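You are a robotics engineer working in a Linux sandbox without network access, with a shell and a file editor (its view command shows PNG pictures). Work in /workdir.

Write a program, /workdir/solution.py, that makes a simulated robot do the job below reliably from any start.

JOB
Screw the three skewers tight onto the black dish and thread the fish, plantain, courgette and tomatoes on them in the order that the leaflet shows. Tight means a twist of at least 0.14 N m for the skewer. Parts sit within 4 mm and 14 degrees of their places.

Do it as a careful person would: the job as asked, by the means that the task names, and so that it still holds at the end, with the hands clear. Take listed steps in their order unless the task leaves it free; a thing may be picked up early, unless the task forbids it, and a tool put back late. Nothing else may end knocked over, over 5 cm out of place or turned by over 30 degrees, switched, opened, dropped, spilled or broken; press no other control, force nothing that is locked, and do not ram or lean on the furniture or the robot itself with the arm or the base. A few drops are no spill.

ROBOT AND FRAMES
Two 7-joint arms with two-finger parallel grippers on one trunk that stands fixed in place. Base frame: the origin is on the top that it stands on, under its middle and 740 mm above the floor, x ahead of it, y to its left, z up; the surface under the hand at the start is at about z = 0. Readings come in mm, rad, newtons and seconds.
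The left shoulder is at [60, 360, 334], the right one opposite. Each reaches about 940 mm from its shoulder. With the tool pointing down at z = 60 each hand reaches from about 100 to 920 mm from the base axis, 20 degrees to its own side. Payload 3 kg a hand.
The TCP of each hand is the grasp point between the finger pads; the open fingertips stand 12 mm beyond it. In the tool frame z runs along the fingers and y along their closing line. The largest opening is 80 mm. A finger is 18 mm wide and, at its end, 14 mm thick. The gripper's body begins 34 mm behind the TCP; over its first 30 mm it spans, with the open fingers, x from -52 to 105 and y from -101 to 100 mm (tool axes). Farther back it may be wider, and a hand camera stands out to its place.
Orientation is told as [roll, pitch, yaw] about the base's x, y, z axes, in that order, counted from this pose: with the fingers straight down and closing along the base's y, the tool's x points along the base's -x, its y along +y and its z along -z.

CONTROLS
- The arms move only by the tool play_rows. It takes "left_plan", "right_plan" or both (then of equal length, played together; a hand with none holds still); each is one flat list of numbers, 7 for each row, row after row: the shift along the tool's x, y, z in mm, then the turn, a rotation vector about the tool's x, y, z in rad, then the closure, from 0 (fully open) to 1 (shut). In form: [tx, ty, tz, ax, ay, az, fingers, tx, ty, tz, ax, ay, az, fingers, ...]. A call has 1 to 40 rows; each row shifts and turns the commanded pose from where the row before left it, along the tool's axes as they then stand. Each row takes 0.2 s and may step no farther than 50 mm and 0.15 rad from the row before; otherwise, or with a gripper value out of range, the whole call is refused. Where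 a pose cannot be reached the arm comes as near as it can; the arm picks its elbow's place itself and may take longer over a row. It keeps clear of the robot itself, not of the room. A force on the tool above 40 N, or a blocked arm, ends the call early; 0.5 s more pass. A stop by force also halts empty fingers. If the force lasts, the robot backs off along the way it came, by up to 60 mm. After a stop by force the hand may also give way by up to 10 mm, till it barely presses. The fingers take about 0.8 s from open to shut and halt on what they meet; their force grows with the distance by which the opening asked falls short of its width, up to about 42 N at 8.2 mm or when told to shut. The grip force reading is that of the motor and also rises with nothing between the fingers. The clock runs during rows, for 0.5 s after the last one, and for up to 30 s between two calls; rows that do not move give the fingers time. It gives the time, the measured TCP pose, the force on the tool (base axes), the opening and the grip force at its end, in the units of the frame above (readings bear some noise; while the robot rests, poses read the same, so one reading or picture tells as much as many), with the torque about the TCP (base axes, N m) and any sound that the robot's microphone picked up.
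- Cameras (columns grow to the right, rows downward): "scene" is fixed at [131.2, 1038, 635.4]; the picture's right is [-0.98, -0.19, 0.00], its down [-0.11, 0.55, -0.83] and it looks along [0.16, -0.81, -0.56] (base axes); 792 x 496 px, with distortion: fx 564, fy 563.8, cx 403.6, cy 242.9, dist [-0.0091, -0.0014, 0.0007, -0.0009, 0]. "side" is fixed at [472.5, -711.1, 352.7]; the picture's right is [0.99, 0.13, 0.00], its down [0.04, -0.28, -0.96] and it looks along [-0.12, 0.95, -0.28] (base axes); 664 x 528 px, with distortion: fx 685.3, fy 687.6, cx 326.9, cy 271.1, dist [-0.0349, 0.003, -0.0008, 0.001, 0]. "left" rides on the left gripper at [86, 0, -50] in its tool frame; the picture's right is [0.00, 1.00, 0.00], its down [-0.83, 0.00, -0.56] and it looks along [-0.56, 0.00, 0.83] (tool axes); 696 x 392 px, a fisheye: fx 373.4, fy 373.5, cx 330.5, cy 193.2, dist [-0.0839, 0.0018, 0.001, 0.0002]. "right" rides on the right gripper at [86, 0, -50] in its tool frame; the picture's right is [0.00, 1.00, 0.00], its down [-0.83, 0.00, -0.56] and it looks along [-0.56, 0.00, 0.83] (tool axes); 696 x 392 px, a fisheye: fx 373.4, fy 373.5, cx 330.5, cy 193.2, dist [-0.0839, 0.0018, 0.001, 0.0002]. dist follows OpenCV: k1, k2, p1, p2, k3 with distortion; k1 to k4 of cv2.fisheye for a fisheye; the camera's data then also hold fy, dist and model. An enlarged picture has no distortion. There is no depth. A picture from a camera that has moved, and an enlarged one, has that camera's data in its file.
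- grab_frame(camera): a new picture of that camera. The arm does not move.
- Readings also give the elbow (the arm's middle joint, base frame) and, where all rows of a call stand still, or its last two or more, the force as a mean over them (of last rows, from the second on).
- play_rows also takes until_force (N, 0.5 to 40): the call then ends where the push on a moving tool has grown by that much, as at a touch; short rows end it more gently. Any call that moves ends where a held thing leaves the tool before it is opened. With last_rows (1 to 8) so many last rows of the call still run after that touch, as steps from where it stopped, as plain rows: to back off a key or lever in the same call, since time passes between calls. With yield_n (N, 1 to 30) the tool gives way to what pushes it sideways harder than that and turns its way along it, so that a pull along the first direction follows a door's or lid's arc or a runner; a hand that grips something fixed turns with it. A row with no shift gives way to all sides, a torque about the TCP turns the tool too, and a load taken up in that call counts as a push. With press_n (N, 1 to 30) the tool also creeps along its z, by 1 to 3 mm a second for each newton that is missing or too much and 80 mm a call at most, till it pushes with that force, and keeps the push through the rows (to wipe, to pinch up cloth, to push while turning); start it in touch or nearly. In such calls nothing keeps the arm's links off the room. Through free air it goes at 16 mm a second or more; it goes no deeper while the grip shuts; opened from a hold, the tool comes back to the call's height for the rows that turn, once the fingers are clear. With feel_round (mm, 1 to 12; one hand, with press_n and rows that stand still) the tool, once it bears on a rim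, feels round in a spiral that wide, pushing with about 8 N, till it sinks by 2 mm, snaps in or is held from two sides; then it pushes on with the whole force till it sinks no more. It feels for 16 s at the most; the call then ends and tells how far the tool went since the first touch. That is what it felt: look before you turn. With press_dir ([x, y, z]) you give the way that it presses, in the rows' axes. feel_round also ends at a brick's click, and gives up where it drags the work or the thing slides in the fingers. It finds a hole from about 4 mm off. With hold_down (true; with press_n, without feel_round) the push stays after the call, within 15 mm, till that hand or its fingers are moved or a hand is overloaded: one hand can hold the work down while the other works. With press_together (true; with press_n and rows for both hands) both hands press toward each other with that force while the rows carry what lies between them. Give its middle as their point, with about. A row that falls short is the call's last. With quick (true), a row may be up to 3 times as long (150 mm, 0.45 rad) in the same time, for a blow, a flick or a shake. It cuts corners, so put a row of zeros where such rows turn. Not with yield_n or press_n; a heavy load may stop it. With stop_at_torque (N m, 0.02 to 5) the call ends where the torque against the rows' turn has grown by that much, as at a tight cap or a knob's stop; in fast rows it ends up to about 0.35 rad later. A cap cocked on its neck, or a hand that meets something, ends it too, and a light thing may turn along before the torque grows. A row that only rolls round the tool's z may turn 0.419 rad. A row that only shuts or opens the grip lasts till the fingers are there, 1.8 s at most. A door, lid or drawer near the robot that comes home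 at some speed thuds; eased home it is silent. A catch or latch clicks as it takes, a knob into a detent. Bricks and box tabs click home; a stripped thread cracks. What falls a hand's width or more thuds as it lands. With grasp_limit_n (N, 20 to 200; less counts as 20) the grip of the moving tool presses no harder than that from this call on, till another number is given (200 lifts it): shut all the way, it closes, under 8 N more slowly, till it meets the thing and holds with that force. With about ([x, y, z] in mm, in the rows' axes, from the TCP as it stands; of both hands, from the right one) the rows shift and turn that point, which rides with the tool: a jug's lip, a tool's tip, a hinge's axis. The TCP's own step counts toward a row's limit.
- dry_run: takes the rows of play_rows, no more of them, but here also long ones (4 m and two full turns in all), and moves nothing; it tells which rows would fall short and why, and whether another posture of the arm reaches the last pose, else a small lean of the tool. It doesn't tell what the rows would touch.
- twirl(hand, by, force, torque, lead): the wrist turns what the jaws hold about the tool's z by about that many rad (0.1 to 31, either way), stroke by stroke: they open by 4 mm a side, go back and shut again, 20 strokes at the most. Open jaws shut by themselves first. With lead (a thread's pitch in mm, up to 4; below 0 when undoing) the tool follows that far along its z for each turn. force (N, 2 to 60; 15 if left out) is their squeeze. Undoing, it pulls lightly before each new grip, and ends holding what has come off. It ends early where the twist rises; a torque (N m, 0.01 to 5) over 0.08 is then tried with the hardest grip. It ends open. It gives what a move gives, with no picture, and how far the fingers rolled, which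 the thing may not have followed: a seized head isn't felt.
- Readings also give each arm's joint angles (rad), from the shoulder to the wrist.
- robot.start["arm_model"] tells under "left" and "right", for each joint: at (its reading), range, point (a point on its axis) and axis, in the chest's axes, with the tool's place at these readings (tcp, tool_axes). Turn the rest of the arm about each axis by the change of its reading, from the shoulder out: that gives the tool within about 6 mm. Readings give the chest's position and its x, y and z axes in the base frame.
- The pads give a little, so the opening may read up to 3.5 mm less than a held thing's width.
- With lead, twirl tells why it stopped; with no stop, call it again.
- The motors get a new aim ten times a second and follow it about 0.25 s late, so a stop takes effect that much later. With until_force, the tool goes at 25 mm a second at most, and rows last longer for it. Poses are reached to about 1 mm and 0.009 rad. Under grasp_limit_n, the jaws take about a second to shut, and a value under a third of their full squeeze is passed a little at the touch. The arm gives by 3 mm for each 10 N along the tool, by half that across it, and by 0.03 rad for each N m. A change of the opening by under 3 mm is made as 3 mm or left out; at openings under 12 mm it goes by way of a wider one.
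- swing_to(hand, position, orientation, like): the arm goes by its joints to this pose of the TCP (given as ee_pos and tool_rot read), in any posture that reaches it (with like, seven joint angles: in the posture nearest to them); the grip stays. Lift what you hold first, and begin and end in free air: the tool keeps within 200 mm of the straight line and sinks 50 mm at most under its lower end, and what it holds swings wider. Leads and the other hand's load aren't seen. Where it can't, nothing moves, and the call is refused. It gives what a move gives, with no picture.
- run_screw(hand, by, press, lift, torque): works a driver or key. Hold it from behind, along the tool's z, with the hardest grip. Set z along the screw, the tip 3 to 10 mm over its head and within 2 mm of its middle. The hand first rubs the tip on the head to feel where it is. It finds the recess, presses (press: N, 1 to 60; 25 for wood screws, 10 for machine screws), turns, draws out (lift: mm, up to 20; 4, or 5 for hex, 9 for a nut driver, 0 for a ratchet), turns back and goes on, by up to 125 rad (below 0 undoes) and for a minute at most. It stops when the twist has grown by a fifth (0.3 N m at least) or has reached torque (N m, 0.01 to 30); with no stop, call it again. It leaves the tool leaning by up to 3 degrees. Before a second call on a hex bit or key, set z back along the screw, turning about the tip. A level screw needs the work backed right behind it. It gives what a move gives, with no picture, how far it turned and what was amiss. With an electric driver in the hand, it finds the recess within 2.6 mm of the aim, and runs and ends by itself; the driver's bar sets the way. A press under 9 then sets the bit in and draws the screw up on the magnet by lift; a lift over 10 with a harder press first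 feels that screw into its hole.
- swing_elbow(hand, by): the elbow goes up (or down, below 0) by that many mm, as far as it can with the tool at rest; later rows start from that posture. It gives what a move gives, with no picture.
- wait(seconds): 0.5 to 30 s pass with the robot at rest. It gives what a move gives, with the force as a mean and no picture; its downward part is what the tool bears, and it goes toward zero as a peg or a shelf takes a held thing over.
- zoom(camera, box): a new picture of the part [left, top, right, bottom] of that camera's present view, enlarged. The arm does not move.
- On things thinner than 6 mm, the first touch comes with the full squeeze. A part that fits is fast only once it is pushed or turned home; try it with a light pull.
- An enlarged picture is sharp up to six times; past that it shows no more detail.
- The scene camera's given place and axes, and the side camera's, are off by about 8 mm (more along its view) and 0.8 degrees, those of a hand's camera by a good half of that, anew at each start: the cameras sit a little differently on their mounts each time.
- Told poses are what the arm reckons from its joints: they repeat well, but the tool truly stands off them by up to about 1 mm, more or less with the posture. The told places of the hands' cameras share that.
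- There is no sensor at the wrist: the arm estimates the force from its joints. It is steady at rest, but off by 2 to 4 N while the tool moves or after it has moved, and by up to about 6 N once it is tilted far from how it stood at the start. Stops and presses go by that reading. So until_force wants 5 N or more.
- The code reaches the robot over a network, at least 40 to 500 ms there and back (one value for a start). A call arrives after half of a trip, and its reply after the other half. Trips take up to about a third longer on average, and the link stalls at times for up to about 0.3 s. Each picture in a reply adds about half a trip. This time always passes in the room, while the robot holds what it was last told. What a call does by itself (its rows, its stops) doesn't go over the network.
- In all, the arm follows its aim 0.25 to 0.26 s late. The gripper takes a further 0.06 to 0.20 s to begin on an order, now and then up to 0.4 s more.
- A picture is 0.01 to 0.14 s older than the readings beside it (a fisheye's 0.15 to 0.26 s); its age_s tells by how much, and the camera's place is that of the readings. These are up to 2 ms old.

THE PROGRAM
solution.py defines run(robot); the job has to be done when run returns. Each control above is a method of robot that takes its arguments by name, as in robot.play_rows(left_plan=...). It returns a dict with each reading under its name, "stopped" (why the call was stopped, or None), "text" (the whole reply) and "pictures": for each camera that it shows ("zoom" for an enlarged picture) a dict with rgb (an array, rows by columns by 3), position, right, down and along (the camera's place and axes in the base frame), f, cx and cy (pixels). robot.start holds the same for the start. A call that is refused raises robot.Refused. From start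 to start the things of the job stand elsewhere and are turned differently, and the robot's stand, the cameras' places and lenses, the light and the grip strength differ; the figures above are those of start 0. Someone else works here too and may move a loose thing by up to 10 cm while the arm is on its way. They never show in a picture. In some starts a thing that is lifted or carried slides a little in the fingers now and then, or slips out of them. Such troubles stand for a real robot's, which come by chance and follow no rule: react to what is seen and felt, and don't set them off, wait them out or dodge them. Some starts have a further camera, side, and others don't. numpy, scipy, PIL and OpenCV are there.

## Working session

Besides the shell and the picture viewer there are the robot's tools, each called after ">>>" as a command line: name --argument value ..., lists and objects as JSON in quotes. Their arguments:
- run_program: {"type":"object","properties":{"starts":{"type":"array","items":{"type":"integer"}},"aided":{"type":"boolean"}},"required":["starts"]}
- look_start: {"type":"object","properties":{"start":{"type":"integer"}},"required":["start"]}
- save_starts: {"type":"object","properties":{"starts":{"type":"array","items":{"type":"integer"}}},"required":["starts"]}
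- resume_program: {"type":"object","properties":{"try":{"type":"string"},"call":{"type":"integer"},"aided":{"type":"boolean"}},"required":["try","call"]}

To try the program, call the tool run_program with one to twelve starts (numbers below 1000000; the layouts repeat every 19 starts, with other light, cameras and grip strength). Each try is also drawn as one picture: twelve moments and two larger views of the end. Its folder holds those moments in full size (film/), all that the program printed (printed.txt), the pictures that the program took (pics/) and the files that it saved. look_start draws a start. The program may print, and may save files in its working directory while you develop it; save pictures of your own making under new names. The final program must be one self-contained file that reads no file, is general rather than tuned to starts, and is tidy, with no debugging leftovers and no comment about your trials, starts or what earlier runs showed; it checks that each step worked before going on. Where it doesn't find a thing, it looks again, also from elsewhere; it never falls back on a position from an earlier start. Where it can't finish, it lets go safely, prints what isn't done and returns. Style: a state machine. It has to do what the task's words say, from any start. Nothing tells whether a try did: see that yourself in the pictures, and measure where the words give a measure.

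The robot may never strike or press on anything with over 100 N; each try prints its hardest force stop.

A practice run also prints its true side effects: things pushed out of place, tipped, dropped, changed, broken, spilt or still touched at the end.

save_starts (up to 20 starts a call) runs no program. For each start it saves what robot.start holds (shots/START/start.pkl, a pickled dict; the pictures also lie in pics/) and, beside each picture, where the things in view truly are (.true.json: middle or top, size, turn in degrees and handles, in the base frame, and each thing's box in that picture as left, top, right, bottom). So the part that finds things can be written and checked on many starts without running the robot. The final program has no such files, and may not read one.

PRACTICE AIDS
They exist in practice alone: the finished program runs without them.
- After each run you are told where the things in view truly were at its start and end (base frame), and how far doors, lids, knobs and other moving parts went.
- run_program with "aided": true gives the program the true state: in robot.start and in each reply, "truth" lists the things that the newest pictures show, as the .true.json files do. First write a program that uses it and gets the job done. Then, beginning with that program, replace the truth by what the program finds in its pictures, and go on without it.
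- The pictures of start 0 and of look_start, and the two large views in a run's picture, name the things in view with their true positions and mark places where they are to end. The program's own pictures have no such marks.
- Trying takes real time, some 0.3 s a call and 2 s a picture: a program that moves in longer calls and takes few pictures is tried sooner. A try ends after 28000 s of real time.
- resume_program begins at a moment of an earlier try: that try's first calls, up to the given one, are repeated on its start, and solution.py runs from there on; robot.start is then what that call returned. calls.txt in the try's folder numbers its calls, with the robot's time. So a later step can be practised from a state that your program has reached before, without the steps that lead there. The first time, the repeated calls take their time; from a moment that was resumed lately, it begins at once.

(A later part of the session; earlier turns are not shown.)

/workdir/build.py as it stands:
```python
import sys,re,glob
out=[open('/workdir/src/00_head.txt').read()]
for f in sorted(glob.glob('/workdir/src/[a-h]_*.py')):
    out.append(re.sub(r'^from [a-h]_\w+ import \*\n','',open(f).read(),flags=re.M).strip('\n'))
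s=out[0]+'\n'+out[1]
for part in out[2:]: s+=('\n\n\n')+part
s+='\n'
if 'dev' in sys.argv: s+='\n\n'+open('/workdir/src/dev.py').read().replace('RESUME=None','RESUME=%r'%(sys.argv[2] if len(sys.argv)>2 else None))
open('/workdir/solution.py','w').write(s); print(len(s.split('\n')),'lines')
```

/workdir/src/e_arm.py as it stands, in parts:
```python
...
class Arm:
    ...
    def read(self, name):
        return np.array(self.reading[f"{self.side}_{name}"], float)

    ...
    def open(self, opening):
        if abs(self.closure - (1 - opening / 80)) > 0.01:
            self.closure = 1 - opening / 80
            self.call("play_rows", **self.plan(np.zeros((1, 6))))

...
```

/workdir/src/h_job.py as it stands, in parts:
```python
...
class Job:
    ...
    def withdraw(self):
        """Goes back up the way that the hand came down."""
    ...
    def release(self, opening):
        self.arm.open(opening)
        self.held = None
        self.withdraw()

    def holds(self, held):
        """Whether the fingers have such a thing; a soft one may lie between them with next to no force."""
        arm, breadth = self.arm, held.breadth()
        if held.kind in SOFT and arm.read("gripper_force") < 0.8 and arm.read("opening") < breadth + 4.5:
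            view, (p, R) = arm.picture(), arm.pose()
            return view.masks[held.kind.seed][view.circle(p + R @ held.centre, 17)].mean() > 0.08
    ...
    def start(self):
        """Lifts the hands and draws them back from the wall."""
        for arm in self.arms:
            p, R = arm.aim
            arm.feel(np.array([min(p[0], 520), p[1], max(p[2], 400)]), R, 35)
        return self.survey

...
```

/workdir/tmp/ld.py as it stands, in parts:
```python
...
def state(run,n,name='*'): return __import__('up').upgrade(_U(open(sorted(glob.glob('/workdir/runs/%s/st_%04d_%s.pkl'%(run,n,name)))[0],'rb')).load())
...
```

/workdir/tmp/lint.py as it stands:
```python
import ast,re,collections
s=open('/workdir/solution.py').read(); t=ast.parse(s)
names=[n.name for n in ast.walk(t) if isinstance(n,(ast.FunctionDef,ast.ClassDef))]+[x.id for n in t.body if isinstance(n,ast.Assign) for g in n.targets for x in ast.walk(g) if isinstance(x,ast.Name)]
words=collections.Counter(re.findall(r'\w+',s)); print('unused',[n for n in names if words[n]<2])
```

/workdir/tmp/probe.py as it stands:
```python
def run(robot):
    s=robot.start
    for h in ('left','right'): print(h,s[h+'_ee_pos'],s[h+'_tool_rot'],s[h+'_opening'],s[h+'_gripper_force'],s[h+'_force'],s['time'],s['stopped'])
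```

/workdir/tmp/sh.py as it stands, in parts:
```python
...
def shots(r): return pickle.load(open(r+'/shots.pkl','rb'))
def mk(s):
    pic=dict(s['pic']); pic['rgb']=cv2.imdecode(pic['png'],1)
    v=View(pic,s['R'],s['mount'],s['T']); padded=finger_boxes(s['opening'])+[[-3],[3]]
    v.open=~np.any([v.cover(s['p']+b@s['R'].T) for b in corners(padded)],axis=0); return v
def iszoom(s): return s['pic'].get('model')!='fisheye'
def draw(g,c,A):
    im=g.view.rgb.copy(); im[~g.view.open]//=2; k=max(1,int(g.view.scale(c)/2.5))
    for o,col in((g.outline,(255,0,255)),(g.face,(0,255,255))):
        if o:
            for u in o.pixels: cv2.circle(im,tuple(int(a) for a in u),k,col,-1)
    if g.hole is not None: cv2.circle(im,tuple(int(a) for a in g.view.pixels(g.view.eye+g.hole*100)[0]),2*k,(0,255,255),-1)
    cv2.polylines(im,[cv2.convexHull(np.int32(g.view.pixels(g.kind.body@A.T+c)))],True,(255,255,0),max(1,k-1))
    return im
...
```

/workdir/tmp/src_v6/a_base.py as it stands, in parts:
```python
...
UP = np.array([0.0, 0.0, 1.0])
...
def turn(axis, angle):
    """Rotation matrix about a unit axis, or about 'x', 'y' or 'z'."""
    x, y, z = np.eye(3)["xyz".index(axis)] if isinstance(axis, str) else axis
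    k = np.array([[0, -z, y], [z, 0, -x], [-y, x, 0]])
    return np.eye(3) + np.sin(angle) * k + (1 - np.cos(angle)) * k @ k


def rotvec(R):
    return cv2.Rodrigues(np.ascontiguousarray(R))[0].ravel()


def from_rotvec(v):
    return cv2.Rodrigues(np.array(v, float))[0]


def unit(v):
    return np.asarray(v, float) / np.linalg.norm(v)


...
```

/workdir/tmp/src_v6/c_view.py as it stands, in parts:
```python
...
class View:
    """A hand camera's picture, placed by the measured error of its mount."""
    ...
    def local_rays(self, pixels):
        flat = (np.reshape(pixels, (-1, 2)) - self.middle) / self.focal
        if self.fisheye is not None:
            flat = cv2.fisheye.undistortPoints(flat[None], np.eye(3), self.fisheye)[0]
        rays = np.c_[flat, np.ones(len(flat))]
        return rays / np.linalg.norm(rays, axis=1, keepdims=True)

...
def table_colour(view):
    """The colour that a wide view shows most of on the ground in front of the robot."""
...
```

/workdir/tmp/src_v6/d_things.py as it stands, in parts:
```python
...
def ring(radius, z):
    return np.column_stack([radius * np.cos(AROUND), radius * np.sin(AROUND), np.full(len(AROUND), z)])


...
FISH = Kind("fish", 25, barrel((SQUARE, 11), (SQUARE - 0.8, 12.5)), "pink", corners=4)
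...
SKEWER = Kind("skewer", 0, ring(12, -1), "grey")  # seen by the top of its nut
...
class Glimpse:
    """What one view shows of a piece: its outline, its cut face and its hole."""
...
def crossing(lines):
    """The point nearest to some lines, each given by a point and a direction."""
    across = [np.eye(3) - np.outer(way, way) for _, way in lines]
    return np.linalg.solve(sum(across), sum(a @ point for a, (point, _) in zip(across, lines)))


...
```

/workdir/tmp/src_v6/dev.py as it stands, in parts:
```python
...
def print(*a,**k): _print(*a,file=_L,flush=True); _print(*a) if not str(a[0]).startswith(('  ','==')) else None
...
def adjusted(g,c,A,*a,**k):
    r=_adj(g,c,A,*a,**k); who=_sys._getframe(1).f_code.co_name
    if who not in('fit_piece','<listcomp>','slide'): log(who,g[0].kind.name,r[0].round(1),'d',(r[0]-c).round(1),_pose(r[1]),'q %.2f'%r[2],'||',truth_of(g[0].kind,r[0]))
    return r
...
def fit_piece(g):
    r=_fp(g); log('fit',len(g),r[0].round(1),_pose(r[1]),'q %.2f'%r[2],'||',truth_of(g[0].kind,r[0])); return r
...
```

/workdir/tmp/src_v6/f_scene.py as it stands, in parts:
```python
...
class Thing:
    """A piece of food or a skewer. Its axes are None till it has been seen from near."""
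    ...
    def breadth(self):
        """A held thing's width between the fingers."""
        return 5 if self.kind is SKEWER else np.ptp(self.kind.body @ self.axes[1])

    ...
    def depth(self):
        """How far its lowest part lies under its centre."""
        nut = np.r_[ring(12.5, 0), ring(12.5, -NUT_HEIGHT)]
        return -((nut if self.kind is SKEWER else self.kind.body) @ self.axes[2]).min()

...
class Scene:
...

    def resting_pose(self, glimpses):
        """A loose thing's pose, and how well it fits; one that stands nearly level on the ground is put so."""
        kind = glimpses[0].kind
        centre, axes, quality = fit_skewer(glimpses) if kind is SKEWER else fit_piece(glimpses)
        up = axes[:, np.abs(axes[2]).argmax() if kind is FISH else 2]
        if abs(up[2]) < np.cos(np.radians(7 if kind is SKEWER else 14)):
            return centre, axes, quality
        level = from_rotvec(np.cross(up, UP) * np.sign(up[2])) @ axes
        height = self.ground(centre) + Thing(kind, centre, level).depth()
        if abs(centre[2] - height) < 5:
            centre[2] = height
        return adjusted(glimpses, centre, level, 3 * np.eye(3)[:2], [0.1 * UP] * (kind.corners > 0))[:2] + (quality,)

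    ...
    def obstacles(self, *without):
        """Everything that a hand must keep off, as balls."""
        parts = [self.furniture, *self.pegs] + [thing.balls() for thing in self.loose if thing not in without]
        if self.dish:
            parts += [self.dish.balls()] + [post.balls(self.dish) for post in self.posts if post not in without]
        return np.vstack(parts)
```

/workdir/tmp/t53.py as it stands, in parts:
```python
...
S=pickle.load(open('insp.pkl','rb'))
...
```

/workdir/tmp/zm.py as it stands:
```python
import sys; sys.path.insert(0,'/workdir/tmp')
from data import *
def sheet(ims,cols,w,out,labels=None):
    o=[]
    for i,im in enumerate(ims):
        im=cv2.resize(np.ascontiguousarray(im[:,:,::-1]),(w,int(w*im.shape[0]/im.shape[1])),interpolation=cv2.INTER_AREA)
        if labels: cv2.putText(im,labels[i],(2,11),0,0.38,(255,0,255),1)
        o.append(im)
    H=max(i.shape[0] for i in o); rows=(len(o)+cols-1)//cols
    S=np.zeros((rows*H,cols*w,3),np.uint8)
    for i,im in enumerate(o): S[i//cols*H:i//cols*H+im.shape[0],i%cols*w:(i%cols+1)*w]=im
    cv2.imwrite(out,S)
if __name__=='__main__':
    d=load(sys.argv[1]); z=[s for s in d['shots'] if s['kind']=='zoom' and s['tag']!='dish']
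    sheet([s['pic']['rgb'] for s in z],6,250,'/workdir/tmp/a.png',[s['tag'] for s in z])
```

```bash
cd /workdir && python - <<'EOF'
import glob,re,numpy as np,collections
rows=[]
for f in sorted(glob.glob('runs/0[4-8]*/log.txt')):
    kind=None
    for l in open(f):
        m=re.match(r"== #(\d+) .* (\w+) \w+ \('(\w+)",l)
        if m: kind=m[3] if m[2]=='locate' else None; n=m[1]
        m=re.match(r'\s+fit (\d) \[(.*?)\] tilt (\d+) yaw (\S+) q (\S+) \|\|(.*)',l)
        if m and kind: rows.append((kind,int(m[1]),[float(x) for x in m[2].split()],int(m[3]),float(m[5]),m[6].strip(),f.split('/')[1],n))
print(len(rows))
for k in ('fish','plantain','courgette','tomato'):
    R=[r for r in rows if r[0]==k and r[4]>=0.55]
    print(k,len(R),np.histogram([r[3] for r in R],[0,3,6,9,12,14,18,25,35,60,80,91])[0])
    h={'fish':12.5,'plantain':10.5,'courgette':8.5,'tomato':14}[k]
    for r in R:
        if 10<=r[3]<60 and (min(abs(r[2][2]-h-g) for g in (0,12))<2.6): print('   ',r[1:5],r[5][:50],r[6][4:],r[7])
    print('  tilted z',sorted((r[3],round(r[2][2])) for r in R if 14<=r[3]<60)[::3])
EOF
cat > tmp/r207.py <<'EOF'
from sh import *
import json
def load(run,n,table=None):
    f=glob.glob('/workdir/runs/%s/pics/%s.png'%(run,n))[0]; j=json.load(open(f[:-4]+'.json')); j['rgb']=cv2.imread(f)[...,::-1].copy()
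    v=View(j,np.eye(3),np.zeros(6),np.ones(3) if table is None else table); return v
if __name__=='__main__':
    T=table_colour(load('097_start207','448_right'))
    c=np.array([443,-97,12.5]); G=[Glimpse(load('097_start207',n,T),FISH,c,12) for n in('449_zoom','453_zoom')]
    r=fit_piece(G); print(r[0],np.degrees(np.arccos(r[1][2,2])),r[2])
    for yaw in(-110,-100):
        l=adjusted(G,c,turn('z',np.radians(yaw)),3*np.eye(3),[0.1*UP]); print(l[0],np.degrees(np.arctan2(l[1][1,0],l[1][0,0])),l[2])
    sheet([draw(g,*x[:2]) for x in(r,l) for g in G],4,330,'/workdir/tmp/a.png',['']*4)
EOF
cd tmp && python r207.py
```

```text
1966
fish 448 [ 78 216  78  10   1   1  11  29   1   1  22]
    (2, [233.9, 349.1, 23.1], 11, 0.8) err [-2.1  1.1 -1.9] tilt 0 yaw 33.0 start110 779
    (3, [234.0, 349.0, 22.8], 11, 0.77) err [-2.   1.  -2.2] tilt 0 yaw 33.0 start110 779
    (2, [340.8, 393.7, 13.6], 13, 0.82) err [-1.2 -0.3  0.6] tilt 0 yaw 5.0 start125 529
    (2, [142.2, 229.6, 11.3], 16, 0.75) err [ 0.2  0.6 -1.7] tilt 0 yaw 70.0 start127 78
    (2, [606.4, -172.1, 14.8], 32, 0.64) err [1.4 0.9 1.8] tilt 0 yaw 52.0 start172 615
    (4, [147.5, 223.8, 13.8], 11, 0.64) err [-0.5  1.8  0.8] tilt 0 yaw 138.0 start174 1137
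    (2, [534.6, -64.1, 12.6], 11, 0.81) err [ 0.6 -0.1 -0.4] tilt 0 yaw -129.0 start173 493
    (2, [322.6, -69.7, 26.3], 33, 0.83) err [0.6 1.3 1.3] tilt 31 yaw 167.0 start1034 966
    (2, [322.6, -69.7, 26.3], 33, 0.83) err [0.6 1.3 1.3] tilt 31 yaw 167.0 start1034 966
    (3, [322.8, -69.8, 25.8], 33, 0.66) err [0.8 1.2 0.8] tilt 31 yaw 167.0 start1034 966
    (4, [322.9, -70.0, 25.6], 33, 0.62) err [0.9 1.  0.6] tilt 31 yaw 167.0 start1034 966
    (2, [333.1, -179.4, 25.7], 30, 0.78) err [1.1 0.6 1.7] tilt 28 yaw 176.0 start1034 1048
  tilted z [(16, 11), (22, 18), (24, 17), (24, 18), (25, 18), (25, 19), (25, 20), (26, 18), (26, 19), (27, 15), (27, 18), (28, 18), (32, 15), (33, 26)]
plantain 241 [207   8   1   0   0   0   7  17   0   0   1]
    (2, [262.1, 179.6, 20.1], 33, 0.83) err [ 0.1 -0.4  0.1] tilt 34 yaw -42.0 start172 415
  tilted z [(18, 16), (22, 17), (23, 17), (25, 17), (25, 19), (26, 18), (27, 18), (28, 20)]
courgette 206 [166  14   0   0   0   2   7   1  14   1   1]
  tilted z [(16, 16), (20, 14), (21, 16), (29, 23), (55, 28), (55, 28), (55, 28), (55, 28)]
tomato 1071 [637 372  16   3   1   0   1   1  13  15  12]
    (2, [498.7, -337.6, 16.4], 51, 0.94)  start56 986
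    (2, [289.1, -142.2, 15.6], 51, 0.92) err [-0.9 -1.2 -0.4] tilt 129 yaw 53.0 start153 1193
    (2, [524.9, -0.4, 13.8], 29, 0.59) err [-0.1  2.6 -2.2] tilt 90 yaw 40.0 start1004 1317
    (2, [523.4, -2.6, 14.5], 58, 0.85) err [-0.6  1.4  0.5] tilt 116 yaw 129.0 start1004 1419
    (2, [495.6, 68.9, 13.7], 13, 0.65) err [ 0.6 -0.1 -0.3] tilt 90 yaw -99.0 start1004 1562
    (2, [494.9, 70.9, 12.7], 20, 0.62) err [-0.1  1.9 -1.3] tilt 90 yaw -99.0 start1004 1634
    (2, [488.0, 152.7, 15.3], 56, 0.96) err [-1.   0.7  0.3] tilt 62 yaw -16.0 start1020 10577
    (2, [487.0, 154.0, 15.9], 54, 0.95) err [-1.   0.   0.9] tilt 62 yaw 125.0 start1020 10656
    (2, [467.6, -86.4, 16.4], 58, 0.92) err [ 0.6 -0.4  1.4] tilt 62 yaw -154.0 start1092 2805
    (2, [535.0, -20.4, 15.8], 44, 0.73) err [ 1.  -0.4  0.8] tilt 62 yaw -101.0 start1092 3251
    (2, [549.0, -109.9, 16.4], 59, 0.92) err [-1.   0.1  1.4] tilt 62 yaw 175.0 start1092 3321
    (2, [454.2, 84.7, 12.7], 49, 0.67) err [ 1.2 -0.3 -1.3] tilt 64 yaw 55.0 start1092 13655
    (2, [509.7, 54.8, 13.8], 46, 0.84) err [-0.3  0.8 -1.2] tilt 64 yaw -14.0 start1092 13832
    (2, [450.5, 107.6, 13.1], 36, 0.65) err [ 1.5 -0.4 -0.9] tilt 64 yaw 55.0 start1092 13941
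    (2, [466.9, 117.9, 12.8], 37, 0.65) err [-0.1  0.9 -1.2] tilt 116 yaw -75.0 start1092 13995
  tilted z [(20, 13), (37, 13), (49, 13), (53, 17), (58, 14)]Traceback (most recent call last):
  File "/workdir/tmp/r207.py", line 9, in <module>
    r=fit_piece(G); print(r[0],np.degrees(np.arccos(r[1][2,2])),r[2])
  File "/workdir/src/d_things.py", line 172, in fit_piece
    middle = crossing([(g.view.eye, g.view.axes @ g.outline.facing[:, 2]) for g in glimpses])
                                                  ^^^^^^^^^^^^^^^^
AttributeError: 'Outline' object has no attribute 'facing'
```

View /workdir/tmp/a.png

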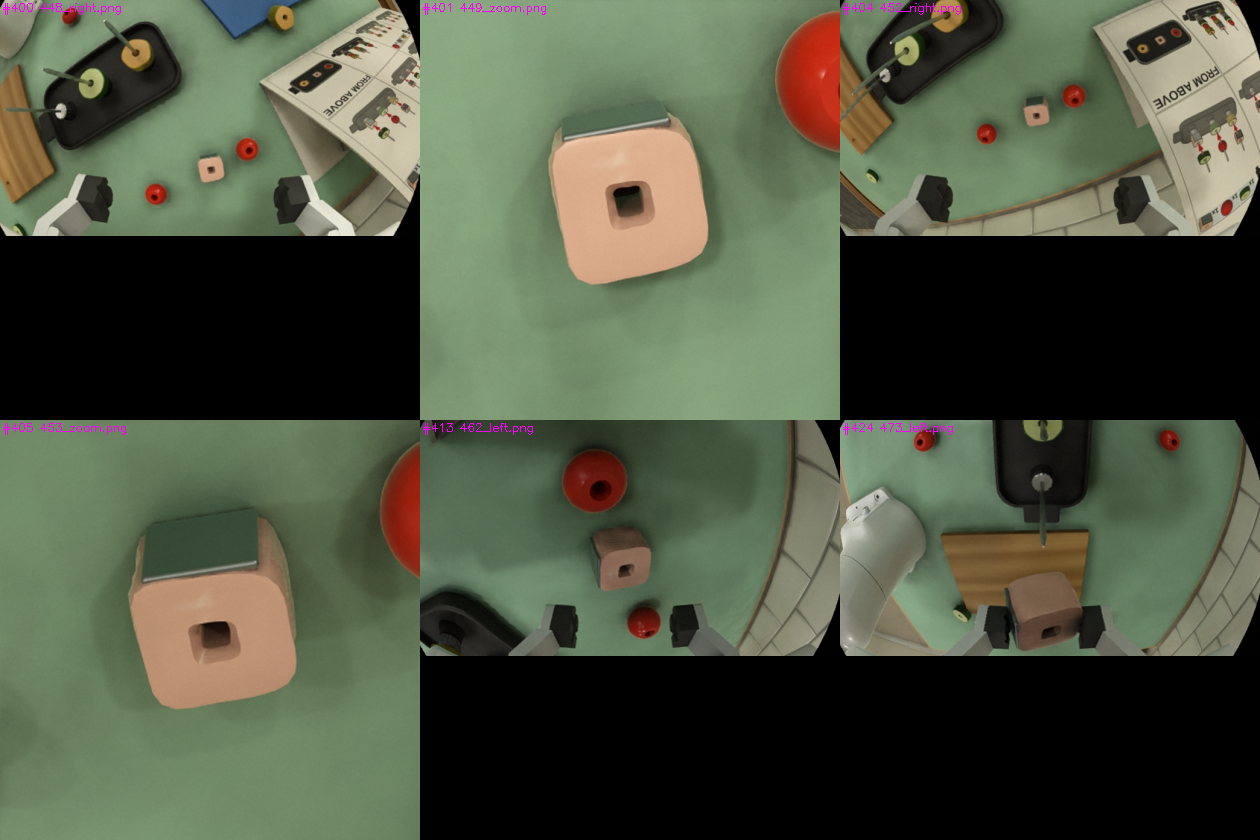

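```bash
cd /workdir && sed -n 395,412p src/f_scene.py; grep -n "def balls" -A9 src/f_scene.py | head -70; grep -n "def table_colour" -A10 src/c_*.py; cat runs/097_start207/pics/449_zoom.json; echo; cat runs/097_start207/pics/473_left.json; cat > tmp/hf.py <<'EOF'
from sh import *
def crooked(v,centre,axes,R):
    across=unit(np.cross(centre-v.eye,R[:,1])); g=Glimpse(v,FISH,centre,14)
    c,A,q=adjusted([g],centre,axes,[4*across,R[:,1],2*unit(centre-v.eye)],0.2*np.eye(3))
    c0,A0,q0=adjusted([g],centre,axes,[4*across,R[:,1]])
    return np.degrees(rotvec(A@axes.T))@R,(c-centre)@R,q,q0,(c0-centre)@across,g,c,A
if __name__=='__main__':
  for r in sorted(glob.glob('/workdir/runs/07[014]*/shots.pkl')):
    last=-99
    for s in shots(r[:-10]):
        if s['state']=='align' and s['kind']=='fish' and s['held'] and not iszoom(s):
            first=s['n']-last>8; last=s['n']
            if not first: continue
            v=mk(s); R=s['R']; c=s['p']+R@s['held'][0]; A=R@s['held'][1]
            t,d,q,q0,sl,g,*_=crooked(v,c,A,R)
            print(r[-18:-10],s['n'],'lean %.0f'%np.degrees(np.arcsin(R[2,0])),t.round(),d.round(1),'%.2f %.2f slide %.1f'%(q,q0,sl),'op %.1f'%s['opening'],g.hole is not None,flush=True)
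EOF
cd tmp && timeout 280 python hf.py
```

```text
    def obstacles(self, *without):
        """Everything that a hand must keep off, as balls."""
        parts = [self.furniture, *self.pegs] + [thing.balls() for thing in self.loose if thing not in without]
        if self.dish:
            parts += [self.dish.balls()] + [post.balls(self.dish) for post in self.posts if post not in without]
        return np.vstack(parts)
28:def balls(points, radius):
29-    points = np.reshape(points, (-1, 3))
30-    return np.c_[points, np.full(len(points), radius)]
31-
32-
33-def column(x, y, top, radius):
34-    return balls([(x, y, z) for z in np.arange(0, top, radius / 2)], radius)
35-
36-
37-def wall(cells):
--
75:    def balls(self):
76-        axes = np.eye(3) if self.axes is None else self.axes
77-        if self.kind is SKEWER:
78-            rod = np.outer(np.linspace(0, ROD_LENGTH - 2.5, 32), axes[:, 2])
79-            nut = np.r_[ring(8, -4), ring(8, 4 - NUT_HEIGHT)][::4] @ axes.T
80-            return np.r_[balls(self.centre + rod, 2.5), balls(self.centre + nut, 5)]
81-        if self.axes is None:
82-            return balls(self.centre, self.kind.reach + 3)
83-        return np.r_[balls(self.centre + self.kind.body @ axes.T, 1), balls(self.centre, self.kind.height / 2)]
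84-
--
144:    def balls(self):
145-        rim = np.r_[along(rounded_box(230, 115, 28, 15), 4), along(self.bodies[1][:28], 4) - [0, 0, 2]]
146-        bottom = [(x, y, DISH_FLOOR - 4) for x in range(-104, 105, 8) for y in range(-48, 49, 8)]
147-        return np.r_[balls(self.place(rim), 2.5), balls(self.place(bottom), 4)]
148-
149-
150-class WoodenBoard(Slab):
151-    colour, size = "orange", (238, 208)
152-    bodies = (np.r_[rounded_box(*size, 1, BOARD_TOP), rounded_box(*size, 1, 0)],)
153-
154:    def balls(self):
155-        top = [(x, y, BOARD_TOP - 2) for x in range(-114, 115, 6) for y in range(-99, 100, 6)]
156-        return balls(self.place(np.r_[along(rounded_box(235, 205, 1, BOARD_TOP - 2), 3), top]), 1.5)
157-
158-
159-class BlueBoard(WoodenBoard):
160-    colour = "blue"
161-
162-
163-class Post:
--
188:    def balls(self, dish):
189-        parts = [balls(dish.stud(self.index, 0) + ring(9, 13)[::4], 5), balls(dish.stud(self.index, 25), 4)]
190-        if self.has_skewer:
191-            parts.append(Thing(SKEWER, dish.stud(self.index, NUT_TOP + 4 * (not self.screwed))).balls())
192-        return np.vstack(parts + [piece.balls() for piece in self.pieces(dish)])
193-
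194-
195-def votes(views, names, z):
196-    """For each cell of the table, how many views show one of these materials at this height over it."""
197-    cells = np.c_[FLOOR.reshape(-1, 2), np.full(FLOOR.size // 2, z)]
src/c_view.py:77:def table_colour(view):
src/c_view.py-78-    """The colour that a wide view shows most of on the ground in front of the robot."""
src/c_view.py-79-    places = np.mgrid[120:580:16, -600:600:16, 0:1].reshape(3, -1).T
src/c_view.py-80-    u, v = view.pixels(places[view.sample(view.open, places)]).round().astype(int).T
src/c_view.py-81-    colours = cv2.blur(view.rgb, (3, 3))[v, u] + 0.1
src/c_view.py-82-    hues = colours / colours.sum(axis=1, keepdims=True)
src/c_view.py-83-    alike = distance.cdist(hues, hues) < 0.02
src/c_view.py-84-    return np.median(colours[alike[alike.sum(axis=1).argmax()]], axis=0)
src/c_view.py-85-
src/c_view.py-86-
src/c_view.py-87-class Outline:
{"position": [442.6, -96.4, 325.5], "right": [0.4988, 0.8667, 0.001], "down": [0.8667, -0.4988, 0.0002], "along": [0.0007, 0.0008, -1.0], "f": 2191.0, "cx": 228.5, "cy": -198.9, "age_s": 0.2}
{"position": [336.6, -184.6, 284.4], "right": [0.9998, -0.021, -0.0021], "down": [-0.0162, -0.8268, 0.5622], "along": [-0.0135, -0.562, -0.827], "f": 373.4, "cx": 330.5, "cy": 193.2, "fy": 373.5, "dist": [-0.0839, 0.0018, 0.001, 0.0002], "model": "fisheye", "age_s": 0.211}start153 625 lean 15 [1. 0. 4.] [-2.7  0.3  2.9] 0.72 0.74 slide -0.3 op 33.5 True
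start153 1114 lean 0 [0. 0. 0.] [0. 0. 0.] 0.00 0.00 slide 0.0 op 33.5 False
start154 447 lean 15 [ 3. 14.  5.] [ 0.5 -0.2  0.9] 0.97 0.91 slide -1.2 op 33.6 True
start154 881 lean 0 [ 2. 31. 10.] [9.8 0.3 8.7] 0.77 0.34 slide -17.7 op 33.6 True
start154 1397 lean 30 [  1. -27.   1.] [-1.8 -0.3 -3. ] 0.36 0.78 slide 7.3 op 33.4 True
start155 773 lean -0 [-4.  3.  1.] [-0.5  1.6 -1.4] 0.63 0.84 slide 0.6 op 33.6 True
start155 1014 lean 30 [ -1. -46.  -6.] [-4.8  0.9 -6.2] 0.88 0.72 slide 7.5 op 33.4 True
start155 1462 lean 0 [5. 2. 6.] [ 2.7  0.8 -2.6] 0.98 0.92 slide -0.1 op 33.6 True
start156 581 lean 15 [-3. -2. -5.] [-0.7 -0.3 -0.5] 0.94 0.90 slide 1.0 op 33.4 True
start156 1088 lean -0 [-1. -2. 32.] [ 4.1  0.5 -1.7] 0.33 0.35 slide -0.1 op 33.4 True
start157 598 lean 0 [-2. -8.  3.] [ 1.9 -0.3  0.9] 0.94 0.85 slide -2.3 op 33.8 True
start157 789 lean -0 [ 8.  2. 10.] [ 2.8  1.3 -2.7] 0.96 0.89 slide 0.1 op 33.7 True
start157 1184 lean 0 [  3. -12.   1.] [ 1.  -0.5 -1.9] 0.59 0.57 slide 0.5 op 33.7 False
start158 740 lean 0 [ 7.  3. 10.] [ 4.6 -0.1 -2. ] 0.92 0.82 slide -1.7 op 33.9 True
start158 972 lean 0 [ 6. 13. 20.] [ 3.1  0.  -2.7] 0.42 0.55 slide 0.3 op 33.5 True
start159 434 lean 15 [  2. -48.  -3.] [-7.  -0.3 -5.4] 0.30 0.80 slide 14.6 op 33.6 True
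start159 690 lean 0 [-1. 14. -2.] [ 6.7 -0.5 -3.5] 0.63 0.56 slide -1.0 op 33.8 True
start159 1319 lean -15 [ -9.  24. -23.] [ 8.5 -3.3 -0.6] 0.79 0.65 slide -0.4 op 34.0 False
start160 516 lean -0 [-1. 14. -2.] [ -8.    1.9 -13.5] 0.59 0.85 slide 17.2 op 32.3 True
start160 762 lean -0 [-1.  3. -6.] [ 2.8  0.4 -2.6] 0.96 0.87 slide -0.0 op 33.3 True
start160 984 lean -0 [0. 0. 0.] [0. 0. 0.] 0.00 0.00 slide 0.0 op 33.3 False
start163 535 lean 15 [-2.  2. -2.] [-0.5  1.4  1.5] 0.94 0.94 slide -0.7 op 33.8 True
start163 1207 lean 0 [ 1. 35.  3.] [ -7.4   0.5 -10.8] 0.70 0.86 slide 19.6 op 33.5 True
start164 659 lean 15 [-20. -59.   9.] [-9.9  0.7 -6.8] 0.43 0.79 slide 14.0 op 33.8 True
start164 847 lean 45 [ 4. -3. -2.] [-1.8  0.6  0.7] 0.89 0.79 slide 1.0 op 34.0 True
start164 1184 lean 15 [ 4. -4. -2.] [ 2.1 -0.8 -1.4] 0.61 0.59 slide -0.3 op 33.6 True
start171 490 lean -0 [0. 0. 0.] [0. 0. 0.] 0.00 0.00 slide 0.0 op 33.5 False
start171 745 lean 15 [ -4. -44.  -2.] [-6.7  0.4 -7.5] 0.32 0.88 slide 14.5 op 33.2 True
start171 1167 lean 45 [  1. -17.   1.] [-0.8 -0.8 -1.9] 0.30 0.55 slide 4.3 op 33.5 True
start172 517 lean -0 [-0. 55.  2.] [ -8.1   0.3 -15.6] 0.95 0.80 slide 18.8 op 33.6 True
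start172 649 lean -0 [  6.  -9. -27.] [ 7.5  0.6 -5.3] 0.44 0.49 slide -0.0 op 33.2 True
start174 732 lean -0 [ 3. 35.  3.] [ -7.3   0.6 -10.4] 0.88 0.87 slide 19.2 op 33.4 True
start174 936 lean 0 [-0.  4.  2.] [-2.  -0.3  2.1] 0.95 0.92 slide 0.0 op 33.4 True
start174 1447 lean 0 [-1. 10. -2.] [-2.7 -0.   2.9] 0.95 0.93 slide 0.5 op 32.3 True
start175 427 lean 30 [-0. -3. -2.] [ 0.4  0.8 -1.1] 0.98 0.97 slide 0.8 op 33.4 True
start175 857 lean -0 [11.  1. -3.] [ 3.4 -0.7 -3.1] 0.45 0.49 slide 0.1 op 33.4 True
start176 596 lean -0 [ 5. -1.  8.] [ 1.9  1.4 -1.8] 0.98 0.93 slide 0.0 op 33.4 True
start176 757 lean 15 [ -7.  35. -30.] [1.7 0.7 0.9] 0.29 0.22 slide -5.4 op 33.8 True
start176 1136 lean 55 [ 5. -4. -4.] [ 1.6  0.3 -1.3] 0.89 0.83 slide -0.7 op 33.6 True
```

```bash
cd /workdir && cp -r src tmp/src_v7 && python - <<'EOF'
import glob
def sub(old,new):
    hits=[f for f in glob.glob('src/[a-h]_*.py') if old in open(f).read()]
    assert len(hits)==1,(old,hits)
    s=open(hits[0]).read(); assert s.count(old)==1
    open(hits[0],'w').write(s.replace(old,new))
sub('''    def resting_pose(self, glimpses):
''','''    def props_near(self, point, radius):
        """Whether a piece at this point has an edge or another thing within the radius that it could lean on."""
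        ground = self.ground(point)
        others = self.obstacles(*(thing for thing in self.loose if np.linalg.norm(thing.centre - point) < 20))
        others = others[others[:, 2] + others[:, 3] > ground + 4]
        beside = np.linalg.norm(others[:, :3] - point, axis=1) - others[:, 3] < radius
        return beside.any() or any(self.ground(place) != ground for place in point + ring(radius, 0))

    def resting_pose(self, glimpses):
''')
sub('''        if abs(up[2]) < np.cos(np.radians(7 if kind is SKEWER else 14)):
            return centre, axes, quality
        level = from_rotvec(np.cross(up, UP) * np.sign(up[2])) @ axes
        height = self.ground(centre) + Thing(kind, centre, level).depth()
''','''        tilt = np.arccos(min(abs(up[2]), 1))
        level = from_rotvec(np.cross(up, UP) * np.sign(up[2]) / np.sinc(tilt / np.pi)) @ axes
        height = self.ground(centre) + Thing(kind, centre, level).depth()
        # A fish's skin mirrors the table, which can make a chunk look tilted where it can only lie flat.
        flat = kind is FISH and centre[2] < height + 3.5 and not self.props_near(centre, kind.reach + 3)
        if tilt > np.radians(7 if kind is SKEWER else 14) and not flat:
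            return centre, axes, quality
''')
sub('''        self.withdraw()
        return self.carry

    def miss(self):''','''        self.withdraw()
        if thing.kind is FISH and arm.read("opening") > self.held.breadth() + 1.8:
            print("pick: the fish sits askew in the fingers")
            return self.set_down
        return self.carry

    def miss(self):''')
EOF
cat > tmp/t207.py <<'EOF'
from r207 import *
from ld import state
import re
T=table_colour(load('097_start207','448_right'))
V=[load('097_start207',n,T) for n in('449_zoom','453_zoom')]
c=crossing([(v.eye,v.axes@v.local_rays(np.array(v.rgb.shape[1::-1])/2)[0]) for v in V]); print(c)
G=[Glimpse(v,FISH,c,12) for v in V]
r=fit_piece(G); print(r[0],'tilt',np.degrees(np.arccos(r[1][2,2])),r[2])
# logged fits: would a truly tilted fish be flattened, or a falsely tilted one be left?
for f in sorted(glob.glob('/workdir/runs/0[678]*/log.txt')):
    kind=None; seen=set()
    for l in open(f):
        m=re.match(r"== #(\d+) .* (\w+) \w+ \('(\w+)",l)
        if m: kind=m[3] if m[2]=='locate' else None; n=int(m[1])
        m=re.match(r'\s+fit (\d) \[(.*?)\] tilt (\d+) yaw (\S+) q (\S+) \|\|(.*)',l)
        if m and kind=='fish' and 11<=int(m[3])<70 and float(m[5])>=0.55 and n not in seen:
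            seen.add(n); p=np.array(m[2].split(),float)
            try: j=state(f.split('/')[-2],n,'locate')
            except Exception as e: print('skip',type(e)); continue
            j.thing.centre=p; S=j.scene
            print(f.split('/')[-2],n,p,m[3],'props',bool(S.props_near(p,FISH.reach+3)),'above %.1f'%(p[2]-S.ground(p)-12.5),m[6].strip()[-22:])
EOF
cd tmp && python t207.py
```

```text
[ 518.22 -121.08   12.65]
[ 516.8  -119.91    8.7 ] tilt 7.641094510678768 0.7106232360311199
061_start104 866 [257.6 419.7  17.9] 22 props True above 5.4 1.1] tilt 22 yaw -37.0
061_start110 367 [490.6 295.1  18.3] 24 props True above 5.8 .3] tilt 24 yaw -176.0
061_start110 779 [233.9 349.1  23.1] 11 props True above 10.6  -1.9] tilt 0 yaw 33.0
061_start121 824 [153.4 -53.4  17.1] 27 props True above 4.6 .9] tilt 25 yaw -108.0
064_start123 724 [257.7 419.2  17.6] 22 props True above 5.1 1.4] tilt 22 yaw -37.0
064_start125 529 [340.8 393.7  13.6] 13 props True above 1.1 3  0.6] tilt 0 yaw 5.0
064_start127 78 [142.2 229.6  11.3] 16 props False above -1.2  -1.7] tilt 0 yaw 70.0
064_start127 319 [423.7 350.9  16.8] 22 props True above 4.3 .2] tilt 27 yaw -168.0
064_start127 516 [495.9 501.2  18.2] 28 props True above 5.7  -0.8] tilt 28 yaw 7.0
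066_start129 346 [493.1 294.9  17.3] 24 props True above 4.8 .7] tilt 24 yaw -176.0
066_start131 442 [260.  223.9  19.3] 25 props True above 6.8 0.3] tilt 24 yaw 152.0
071_start159 1289 [152.6 -54.3  17.9] 26 props True above 5.4 .1] tilt 25 yaw -108.0
071_start160 694 [165.5 288.8  15.4] 27 props True above 2.9  2.4] tilt 0 yaw -40.0
074_start172 615 [ 606.4 -172.1   14.8] 32 props False above 2.3 9 1.8] tilt 0 yaw 52.0
074_start174 1137 [147.5 223.8  13.8] 11 props True above 1.3  0.8] tilt 0 yaw 138.0
080_start1001 299 [495.8 501.6  17.7] 25 props True above 5.2  -1.3] tilt 28 yaw 7.0
080_start1001 540 [424.1 352.8  17.6] 24 props True above 5.1 .4] tilt 27 yaw -168.0
080_start173 493 [534.6 -64.1  12.6] 11 props False above 0.1 0.4] tilt 0 yaw -129.0
085_start1034 837 [337.4 -69.1  20.5] 20 props True above 2.0  1.5] tilt 0 yaw 156.0
085_start1034 966 [322.6 -69.7  26.3] 33 props True above 7.8 1.3] tilt 31 yaw 167.0
085_start1034 1048 [ 333.1 -179.4   25.7] 30 props True above 7.2 1.7] tilt 28 yaw 176.0
```

```bash
cd /workdir && python build.py && python tmp/lint.py && cp solution.py tmp/clean_v8.py && cp tmp/probe.py solution.py
```

```text
2129 lines
unused []
```

>>> resume_program --try "097_start202" --call 754

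```text
start 202: the program ran to its end; ended at 1184 s after 0 calls; force stops 0; side effects: none; picture: runs/099_start202/film.png
truly, at the start (base frame, mm): skewer dish middle [287.0, -2.0, 15.0], turned -77.0 degrees; plantain slice middle [470.0, 111.0, 11.0], turned -82.0 degrees; fish chunk middle [328.0, 293.0, 25.0], turned -65.0 degrees; courgette slice middle [345.0, -426.0, 9.0], turned 96.0 degrees; cherry tomato middle [507.0, -357.0, 14.0], turned 25.0 degrees; courgette slice middle [189.0, -308.0, 9.0], turned 97.0 degrees; cherry tomato middle [337.0, -252.0, 26.0], turned -37.0 degrees; plantain slice middle [416.0, 415.0, 18.0], turned 122.0 degrees; fish chunk middle [270.0, 436.0, 13.0], turned 173.0 degrees; fish chunk middle [336.0, 390.0, 25.0], turned 1.0 degrees; courgette slice middle [489.0, -281.0, 21.0], turned -142.0 degrees; cherry tomato middle [485.0, 13.0, 14.0], turned -54.0 degrees; plantain slice middle [498.0, -68.0, 11.0], turned -45.0 degrees; skewer middle [295.0, -342.0, 85.0], turned -91.0 degrees; skewer middle [370.0, -343.0, 85.0], turned -91.0 degrees; skewer middle [445.0, -343.0, 85.0], turned -91.0 degrees
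truly, at the end (base frame, mm): skewer dish middle [288.0, 0.0, 15.0], turned -77.0 degrees; plantain slice middle [466.0, 109.0, 11.0], turned -72.0 degrees; fish chunk middle [268.0, 84.0, 70.0], turned -77.0 degrees; courgette slice middle [303.0, -62.0, 70.0], turned 140.0 degrees; cherry tomato middle [301.0, -61.0, 92.0], turned 81.0 degrees; courgette slice middle [269.0, 86.0, 91.0], turned -87.0 degrees; cherry tomato middle [337.0, -252.0, 26.0], turned -37.0 degrees; plantain slice middle [286.0, 11.0, 92.0], turned -153.0 degrees; fish chunk middle [270.0, 436.0, 13.0], turned 173.0 degrees; fish chunk middle [303.0, -62.0, 49.0], turned -84.0 degrees; courgette slice middle [285.0, 12.0, 45.0], turned -67.0 degrees; cherry tomato middle [285.0, 11.0, 67.0], turned -72.0 degrees; plantain slice middle [269.0, 84.0, 47.0], turned -3.0 degrees; skewer middle [302.0, -61.0, 91.0], turned -93.0 degrees; skewer middle [269.0, 85.0, 91.0], turned 87.0 degrees; skewer middle [286.0, 12.0, 91.0], turned -66.0 degrees
left [190.1, 830.4, 400.1] [-0.002, 0.201, 1.3] 79.7 0.1 [-0.2, 1.7, 1.2] 1183.6 None
right [345.1, -243.6, 70.9] [0.002, 0.262, 0.782] 47.7 0.0 [-0.8, -3.7, -2.6] 1183.6 None
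```

>>> resume_program --try "097_start202" --call 755

```text
start 202: the program ran to its end; ended at 1186 s after 0 calls; force stops 0; side effects: none; picture: runs/100_start202/film.png
truly, at the start (base frame, mm): skewer dish middle [287.0, -2.0, 15.0], turned -77.0 degrees; plantain slice middle [470.0, 111.0, 11.0], turned -82.0 degrees; fish chunk middle [328.0, 293.0, 25.0], turned -65.0 degrees; courgette slice middle [345.0, -426.0, 9.0], turned 96.0 degrees; cherry tomato middle [507.0, -357.0, 14.0], turned 25.0 degrees; courgette slice middle [189.0, -308.0, 9.0], turned 97.0 degrees; cherry tomato middle [337.0, -252.0, 26.0], turned -37.0 degrees; plantain slice middle [416.0, 415.0, 18.0], turned 122.0 degrees; fish chunk middle [270.0, 436.0, 13.0], turned 173.0 degrees; fish chunk middle [336.0, 390.0, 25.0], turned 1.0 degrees; courgette slice middle [489.0, -281.0, 21.0], turned -142.0 degrees; cherry tomato middle [485.0, 13.0, 14.0], turned -54.0 degrees; plantain slice middle [498.0, -68.0, 11.0], turned -45.0 degrees; skewer middle [295.0, -342.0, 85.0], turned -91.0 degrees; skewer middle [370.0, -343.0, 85.0], turned -91.0 degrees; skewer middle [445.0, -343.0, 85.0], turned -91.0 degrees
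truly, at the end (base frame, mm): skewer dish middle [288.0, 0.0, 15.0], turned -77.0 degrees; plantain slice middle [466.0, 109.0, 11.0], turned -72.0 degrees; fish chunk middle [268.0, 84.0, 70.0], turned -77.0 degrees; courgette slice middle [303.0, -62.0, 70.0], turned 140.0 degrees; cherry tomato middle [301.0, -61.0, 92.0], turned 81.0 degrees; courgette slice middle [269.0, 86.0, 91.0], turned -87.0 degrees; cherry tomato middle [337.0, -252.0, 26.0], turned -37.0 degrees; plantain slice middle [286.0, 11.0, 92.0], turned -153.0 degrees; fish chunk middle [270.0, 436.0, 13.0], turned 173.0 degrees; fish chunk middle [303.0, -62.0, 49.0], turned -84.0 degrees; courgette slice middle [285.0, 12.0, 45.0], turned -67.0 degrees; cherry tomato middle [285.0, 11.0, 67.0], turned -72.0 degrees; plantain slice middle [269.0, 84.0, 47.0], turned -3.0 degrees; skewer middle [302.0, -61.0, 91.0], turned -93.0 degrees; skewer middle [269.0, 85.0, 91.0], turned 87.0 degrees; skewer middle [286.0, 12.0, 91.0], turned -66.0 degrees
left [190.1, 830.3, 400.0] [-0.002, 0.201, 1.3] 79.7 0.1 [-0.2, 1.8, 1.4] 1186.0 None
right [336.7, -252.1, 27.7] [0.002, 0.262, 0.78] 47.7 0.0 [2.0, -1.9, -3.4] 1186.0 None
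```

```bash
cd /workdir && cp tmp/clean_v8.py solution.py
```

```text
(no output)
```

```bash
cd /workdir && cmp solution.py tmp/clean_v8.py && cat tmp/probe.py > solution.py && echo "    print([l for l in s['text'].split(chr(10)) if not l.startswith(('left','right','chest'))])" >> solution.py
```

```text
(no output)
```

>>> resume_program --try "097_start202" --call 756

```text
start 202: the program ran to its end; ended at 1187 s after 0 calls; force stops 0; side effects: none; picture: runs/101_start202/film.png
truly, at the start (base frame, mm): skewer dish middle [287.0, -2.0, 15.0], turned -77.0 degrees; plantain slice middle [470.0, 111.0, 11.0], turned -82.0 degrees; fish chunk middle [328.0, 293.0, 25.0], turned -65.0 degrees; courgette slice middle [345.0, -426.0, 9.0], turned 96.0 degrees; cherry tomato middle [507.0, -357.0, 14.0], turned 25.0 degrees; courgette slice middle [189.0, -308.0, 9.0], turned 97.0 degrees; cherry tomato middle [337.0, -252.0, 26.0], turned -37.0 degrees; plantain slice middle [416.0, 415.0, 18.0], turned 122.0 degrees; fish chunk middle [270.0, 436.0, 13.0], turned 173.0 degrees; fish chunk middle [336.0, 390.0, 25.0], turned 1.0 degrees; courgette slice middle [489.0, -281.0, 21.0], turned -142.0 degrees; cherry tomato middle [485.0, 13.0, 14.0], turned -54.0 degrees; plantain slice middle [498.0, -68.0, 11.0], turned -45.0 degrees; skewer middle [295.0, -342.0, 85.0], turned -91.0 degrees; skewer middle [370.0, -343.0, 85.0], turned -91.0 degrees; skewer middle [445.0, -343.0, 85.0], turned -91.0 degrees
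truly, at the end (base frame, mm): skewer dish middle [288.0, 0.0, 15.0], turned -77.0 degrees; plantain slice middle [466.0, 109.0, 11.0], turned -72.0 degrees; fish chunk middle [268.0, 84.0, 70.0], turned -77.0 degrees; courgette slice middle [303.0, -62.0, 70.0], turned 140.0 degrees; cherry tomato middle [301.0, -61.0, 92.0], turned 81.0 degrees; courgette slice middle [269.0, 86.0, 91.0], turned -87.0 degrees; cherry tomato middle [617.0, 91.0, 17.0], turned -179.0 degrees; plantain slice middle [286.0, 11.0, 92.0], turned -153.0 degrees; fish chunk middle [270.0, 436.0, 13.0], turned 173.0 degrees; fish chunk middle [303.0, -62.0, 49.0], turned -84.0 degrees; courgette slice middle [285.0, 12.0, 45.0], turned -67.0 degrees; cherry tomato middle [285.0, 11.0, 67.0], turned -72.0 degrees; plantain slice middle [269.0, 84.0, 47.0], turned -3.0 degrees; skewer middle [302.0, -61.0, 91.0], turned -93.0 degrees; skewer middle [269.0, 85.0, 91.0], turned 87.0 degrees; skewer middle [286.0, 12.0, 91.0], turned -66.0 degrees
left [190.1, 830.3, 400.0] [-0.002, 0.201, 1.3] 79.7 0.0 [-0.2, 1.7, 1.3] 1187.2 None
right [336.8, -251.9, 27.9] [0.002, 0.262, 0.78] 34.9 0.0 [2.0, -1.9, -3.4] 1187.2 None
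['time: 1187.2']
```

```bash
cd /workdir && cp tmp/clean_v8.py solution.py
```

```text
(no output)
```

```bash
cd /workdir && cat > solution.py <<'EOF'
def run(robot):
    def rows(*openings):
        r=robot.play_rows(right_plan=[x for o in openings for x in (0,0,0,0,0,0,1-o/80)],grasp_limit_n=200)
        return r
    def where():
        T=robot.grab_frame(camera='right')['truth']; T=T['things'] if isinstance(T,dict) else T
        return [(t['centre'],t['yaw'],t['tilt']) for t in T if 'tomato' in t['name'] and t['centre'][2]<40]
    t0=robot.start['time']
    for o in (34.92,34.4,34.0,33.6):
        out=[]
        for k in range(12):
            r=rows(o+4.8,o); out.append('%.1f/%.1f/%.1f'%(r['right_opening'],r['right_gripper_force'],r['time']-t0))
            t0=rows(47.7)['time']
        w=where(); print('long',o,' '.join(out),w); t0=rows(47.7)['time']
        if not w or abs(w[0][0][0]-337)>8: return
EOF
```

```text
(no output)
```

>>> resume_program --try "097_start202" --call 755 --aided true

```text
start 202: the program ran to its end; ended at 1214 s after 26 calls; force stops 0; side effects: none; picture: runs/102_start202/film.png
truly, at the start (base frame, mm): skewer dish middle [287.0, -2.0, 15.0], turned -77.0 degrees; plantain slice middle [470.0, 111.0, 11.0], turned -82.0 degrees; fish chunk middle [328.0, 293.0, 25.0], turned -65.0 degrees; courgette slice middle [345.0, -426.0, 9.0], turned 96.0 degrees; cherry tomato middle [507.0, -357.0, 14.0], turned 25.0 degrees; courgette slice middle [189.0, -308.0, 9.0], turned 97.0 degrees; cherry tomato middle [337.0, -252.0, 26.0], turned -37.0 degrees; plantain slice middle [416.0, 415.0, 18.0], turned 122.0 degrees; fish chunk middle [270.0, 436.0, 13.0], turned 173.0 degrees; fish chunk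 middle [336.0, 390.0, 25.0], turned 1.0 degrees; courgette slice middle [489.0, -281.0, 21.0], turned -142.0 degrees; cherry tomato middle [485.0, 13.0, 14.0], turned -54.0 degrees; plantain slice middle [498.0, -68.0, 11.0], turned -45.0 degrees; skewer middle [295.0, -342.0, 85.0], turned -91.0 degrees; skewer middle [370.0, -343.0, 85.0], turned -91.0 degrees; skewer middle [445.0, -343.0, 85.0], turned -91.0 degrees
truly, at the end (base frame, mm): skewer dish middle [288.0, 0.0, 15.0], turned -77.0 degrees; plantain slice middle [466.0, 109.0, 11.0], turned -72.0 degrees; fish chunk middle [268.0, 84.0, 70.0], turned -77.0 degrees; courgette slice middle [303.0, -62.0, 70.0], turned 140.0 degrees; cherry tomato middle [301.0, -61.0, 92.0], turned 81.0 degrees; courgette slice middle [269.0, 86.0, 91.0], turned -87.0 degrees; cherry tomato middle [729.0, 252.0, 15.0], turned -14.0 degrees; plantain slice middle [286.0, 11.0, 92.0], turned -153.0 degrees; fish chunk middle [270.0, 436.0, 13.0], turned 173.0 degrees; fish chunk middle [303.0, -62.0, 49.0], turned -84.0 degrees; courgette slice middle [285.0, 12.0, 45.0], turned -67.0 degrees; cherry tomato middle [285.0, 11.0, 67.0], turned -72.0 degrees; plantain slice middle [269.0, 84.0, 47.0], turned -3.0 degrees; skewer middle [302.0, -61.0, 91.0], turned -93.0 degrees; skewer middle [269.0, 85.0, 91.0], turned 87.0 degrees; skewer middle [286.0, 12.0, 91.0], turned -66.0 degrees
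long 34.92 34.9/0.0/1.1 34.9/0.2/1.2 34.9/0.0/1.2 34.9/0.1/1.2 34.9/0.1/1.2 34.9/0.1/1.1 34.9/0.0/1.1 34.9/0.0/1.2 34.9/0.1/1.2 34.9/0.1/1.2 34.9/0.0/1.1 34.9/0.1/1.1 [([729.0, 252.0, 15.0], -14.0, 62)]
```

```bash
cd /workdir && cp tmp/clean_v8.py solution.py
```

```text
(no output)
```

```bash
cd /workdir && cat > solution.py <<'EOF'
def run(robot):
    def rows(*openings):
        return robot.play_rows(right_plan=[x for o in openings for x in (0,0,0,0,0,0,1-o/80)],grasp_limit_n=200)
    def where():
        T=robot.grab_frame(camera='right')['truth']; T=T['things'] if isinstance(T,dict) else T
        return [(t['centre'],t['yaw'],t['tilt']) for t in T if 'tomato' in t['name'] and t['centre'][2]<40]
    robot.wait(seconds=2); print('wait',where())
    for seq in [(39.72,),(39.72,34.92),(39.47,34.67),(39.22,34.42),(38.97,34.17),(38.72,33.92),(38.47,33.67),(38.22,33.42),(37.97,33.17),(37.7,32.9),(37.45,32.65),(37.2,32.4),(36.95,32.15),(36.7,31.9),(36.45,31.65)]:
        r=rows(*seq); w=where(); print(seq,r['right_opening'],r['right_gripper_force'],r['time'],w)
        if not w or abs(w[0][0][0]-337)>8 or r['right_gripper_force']>1.2: return
EOF
```

```text
(no output)
```

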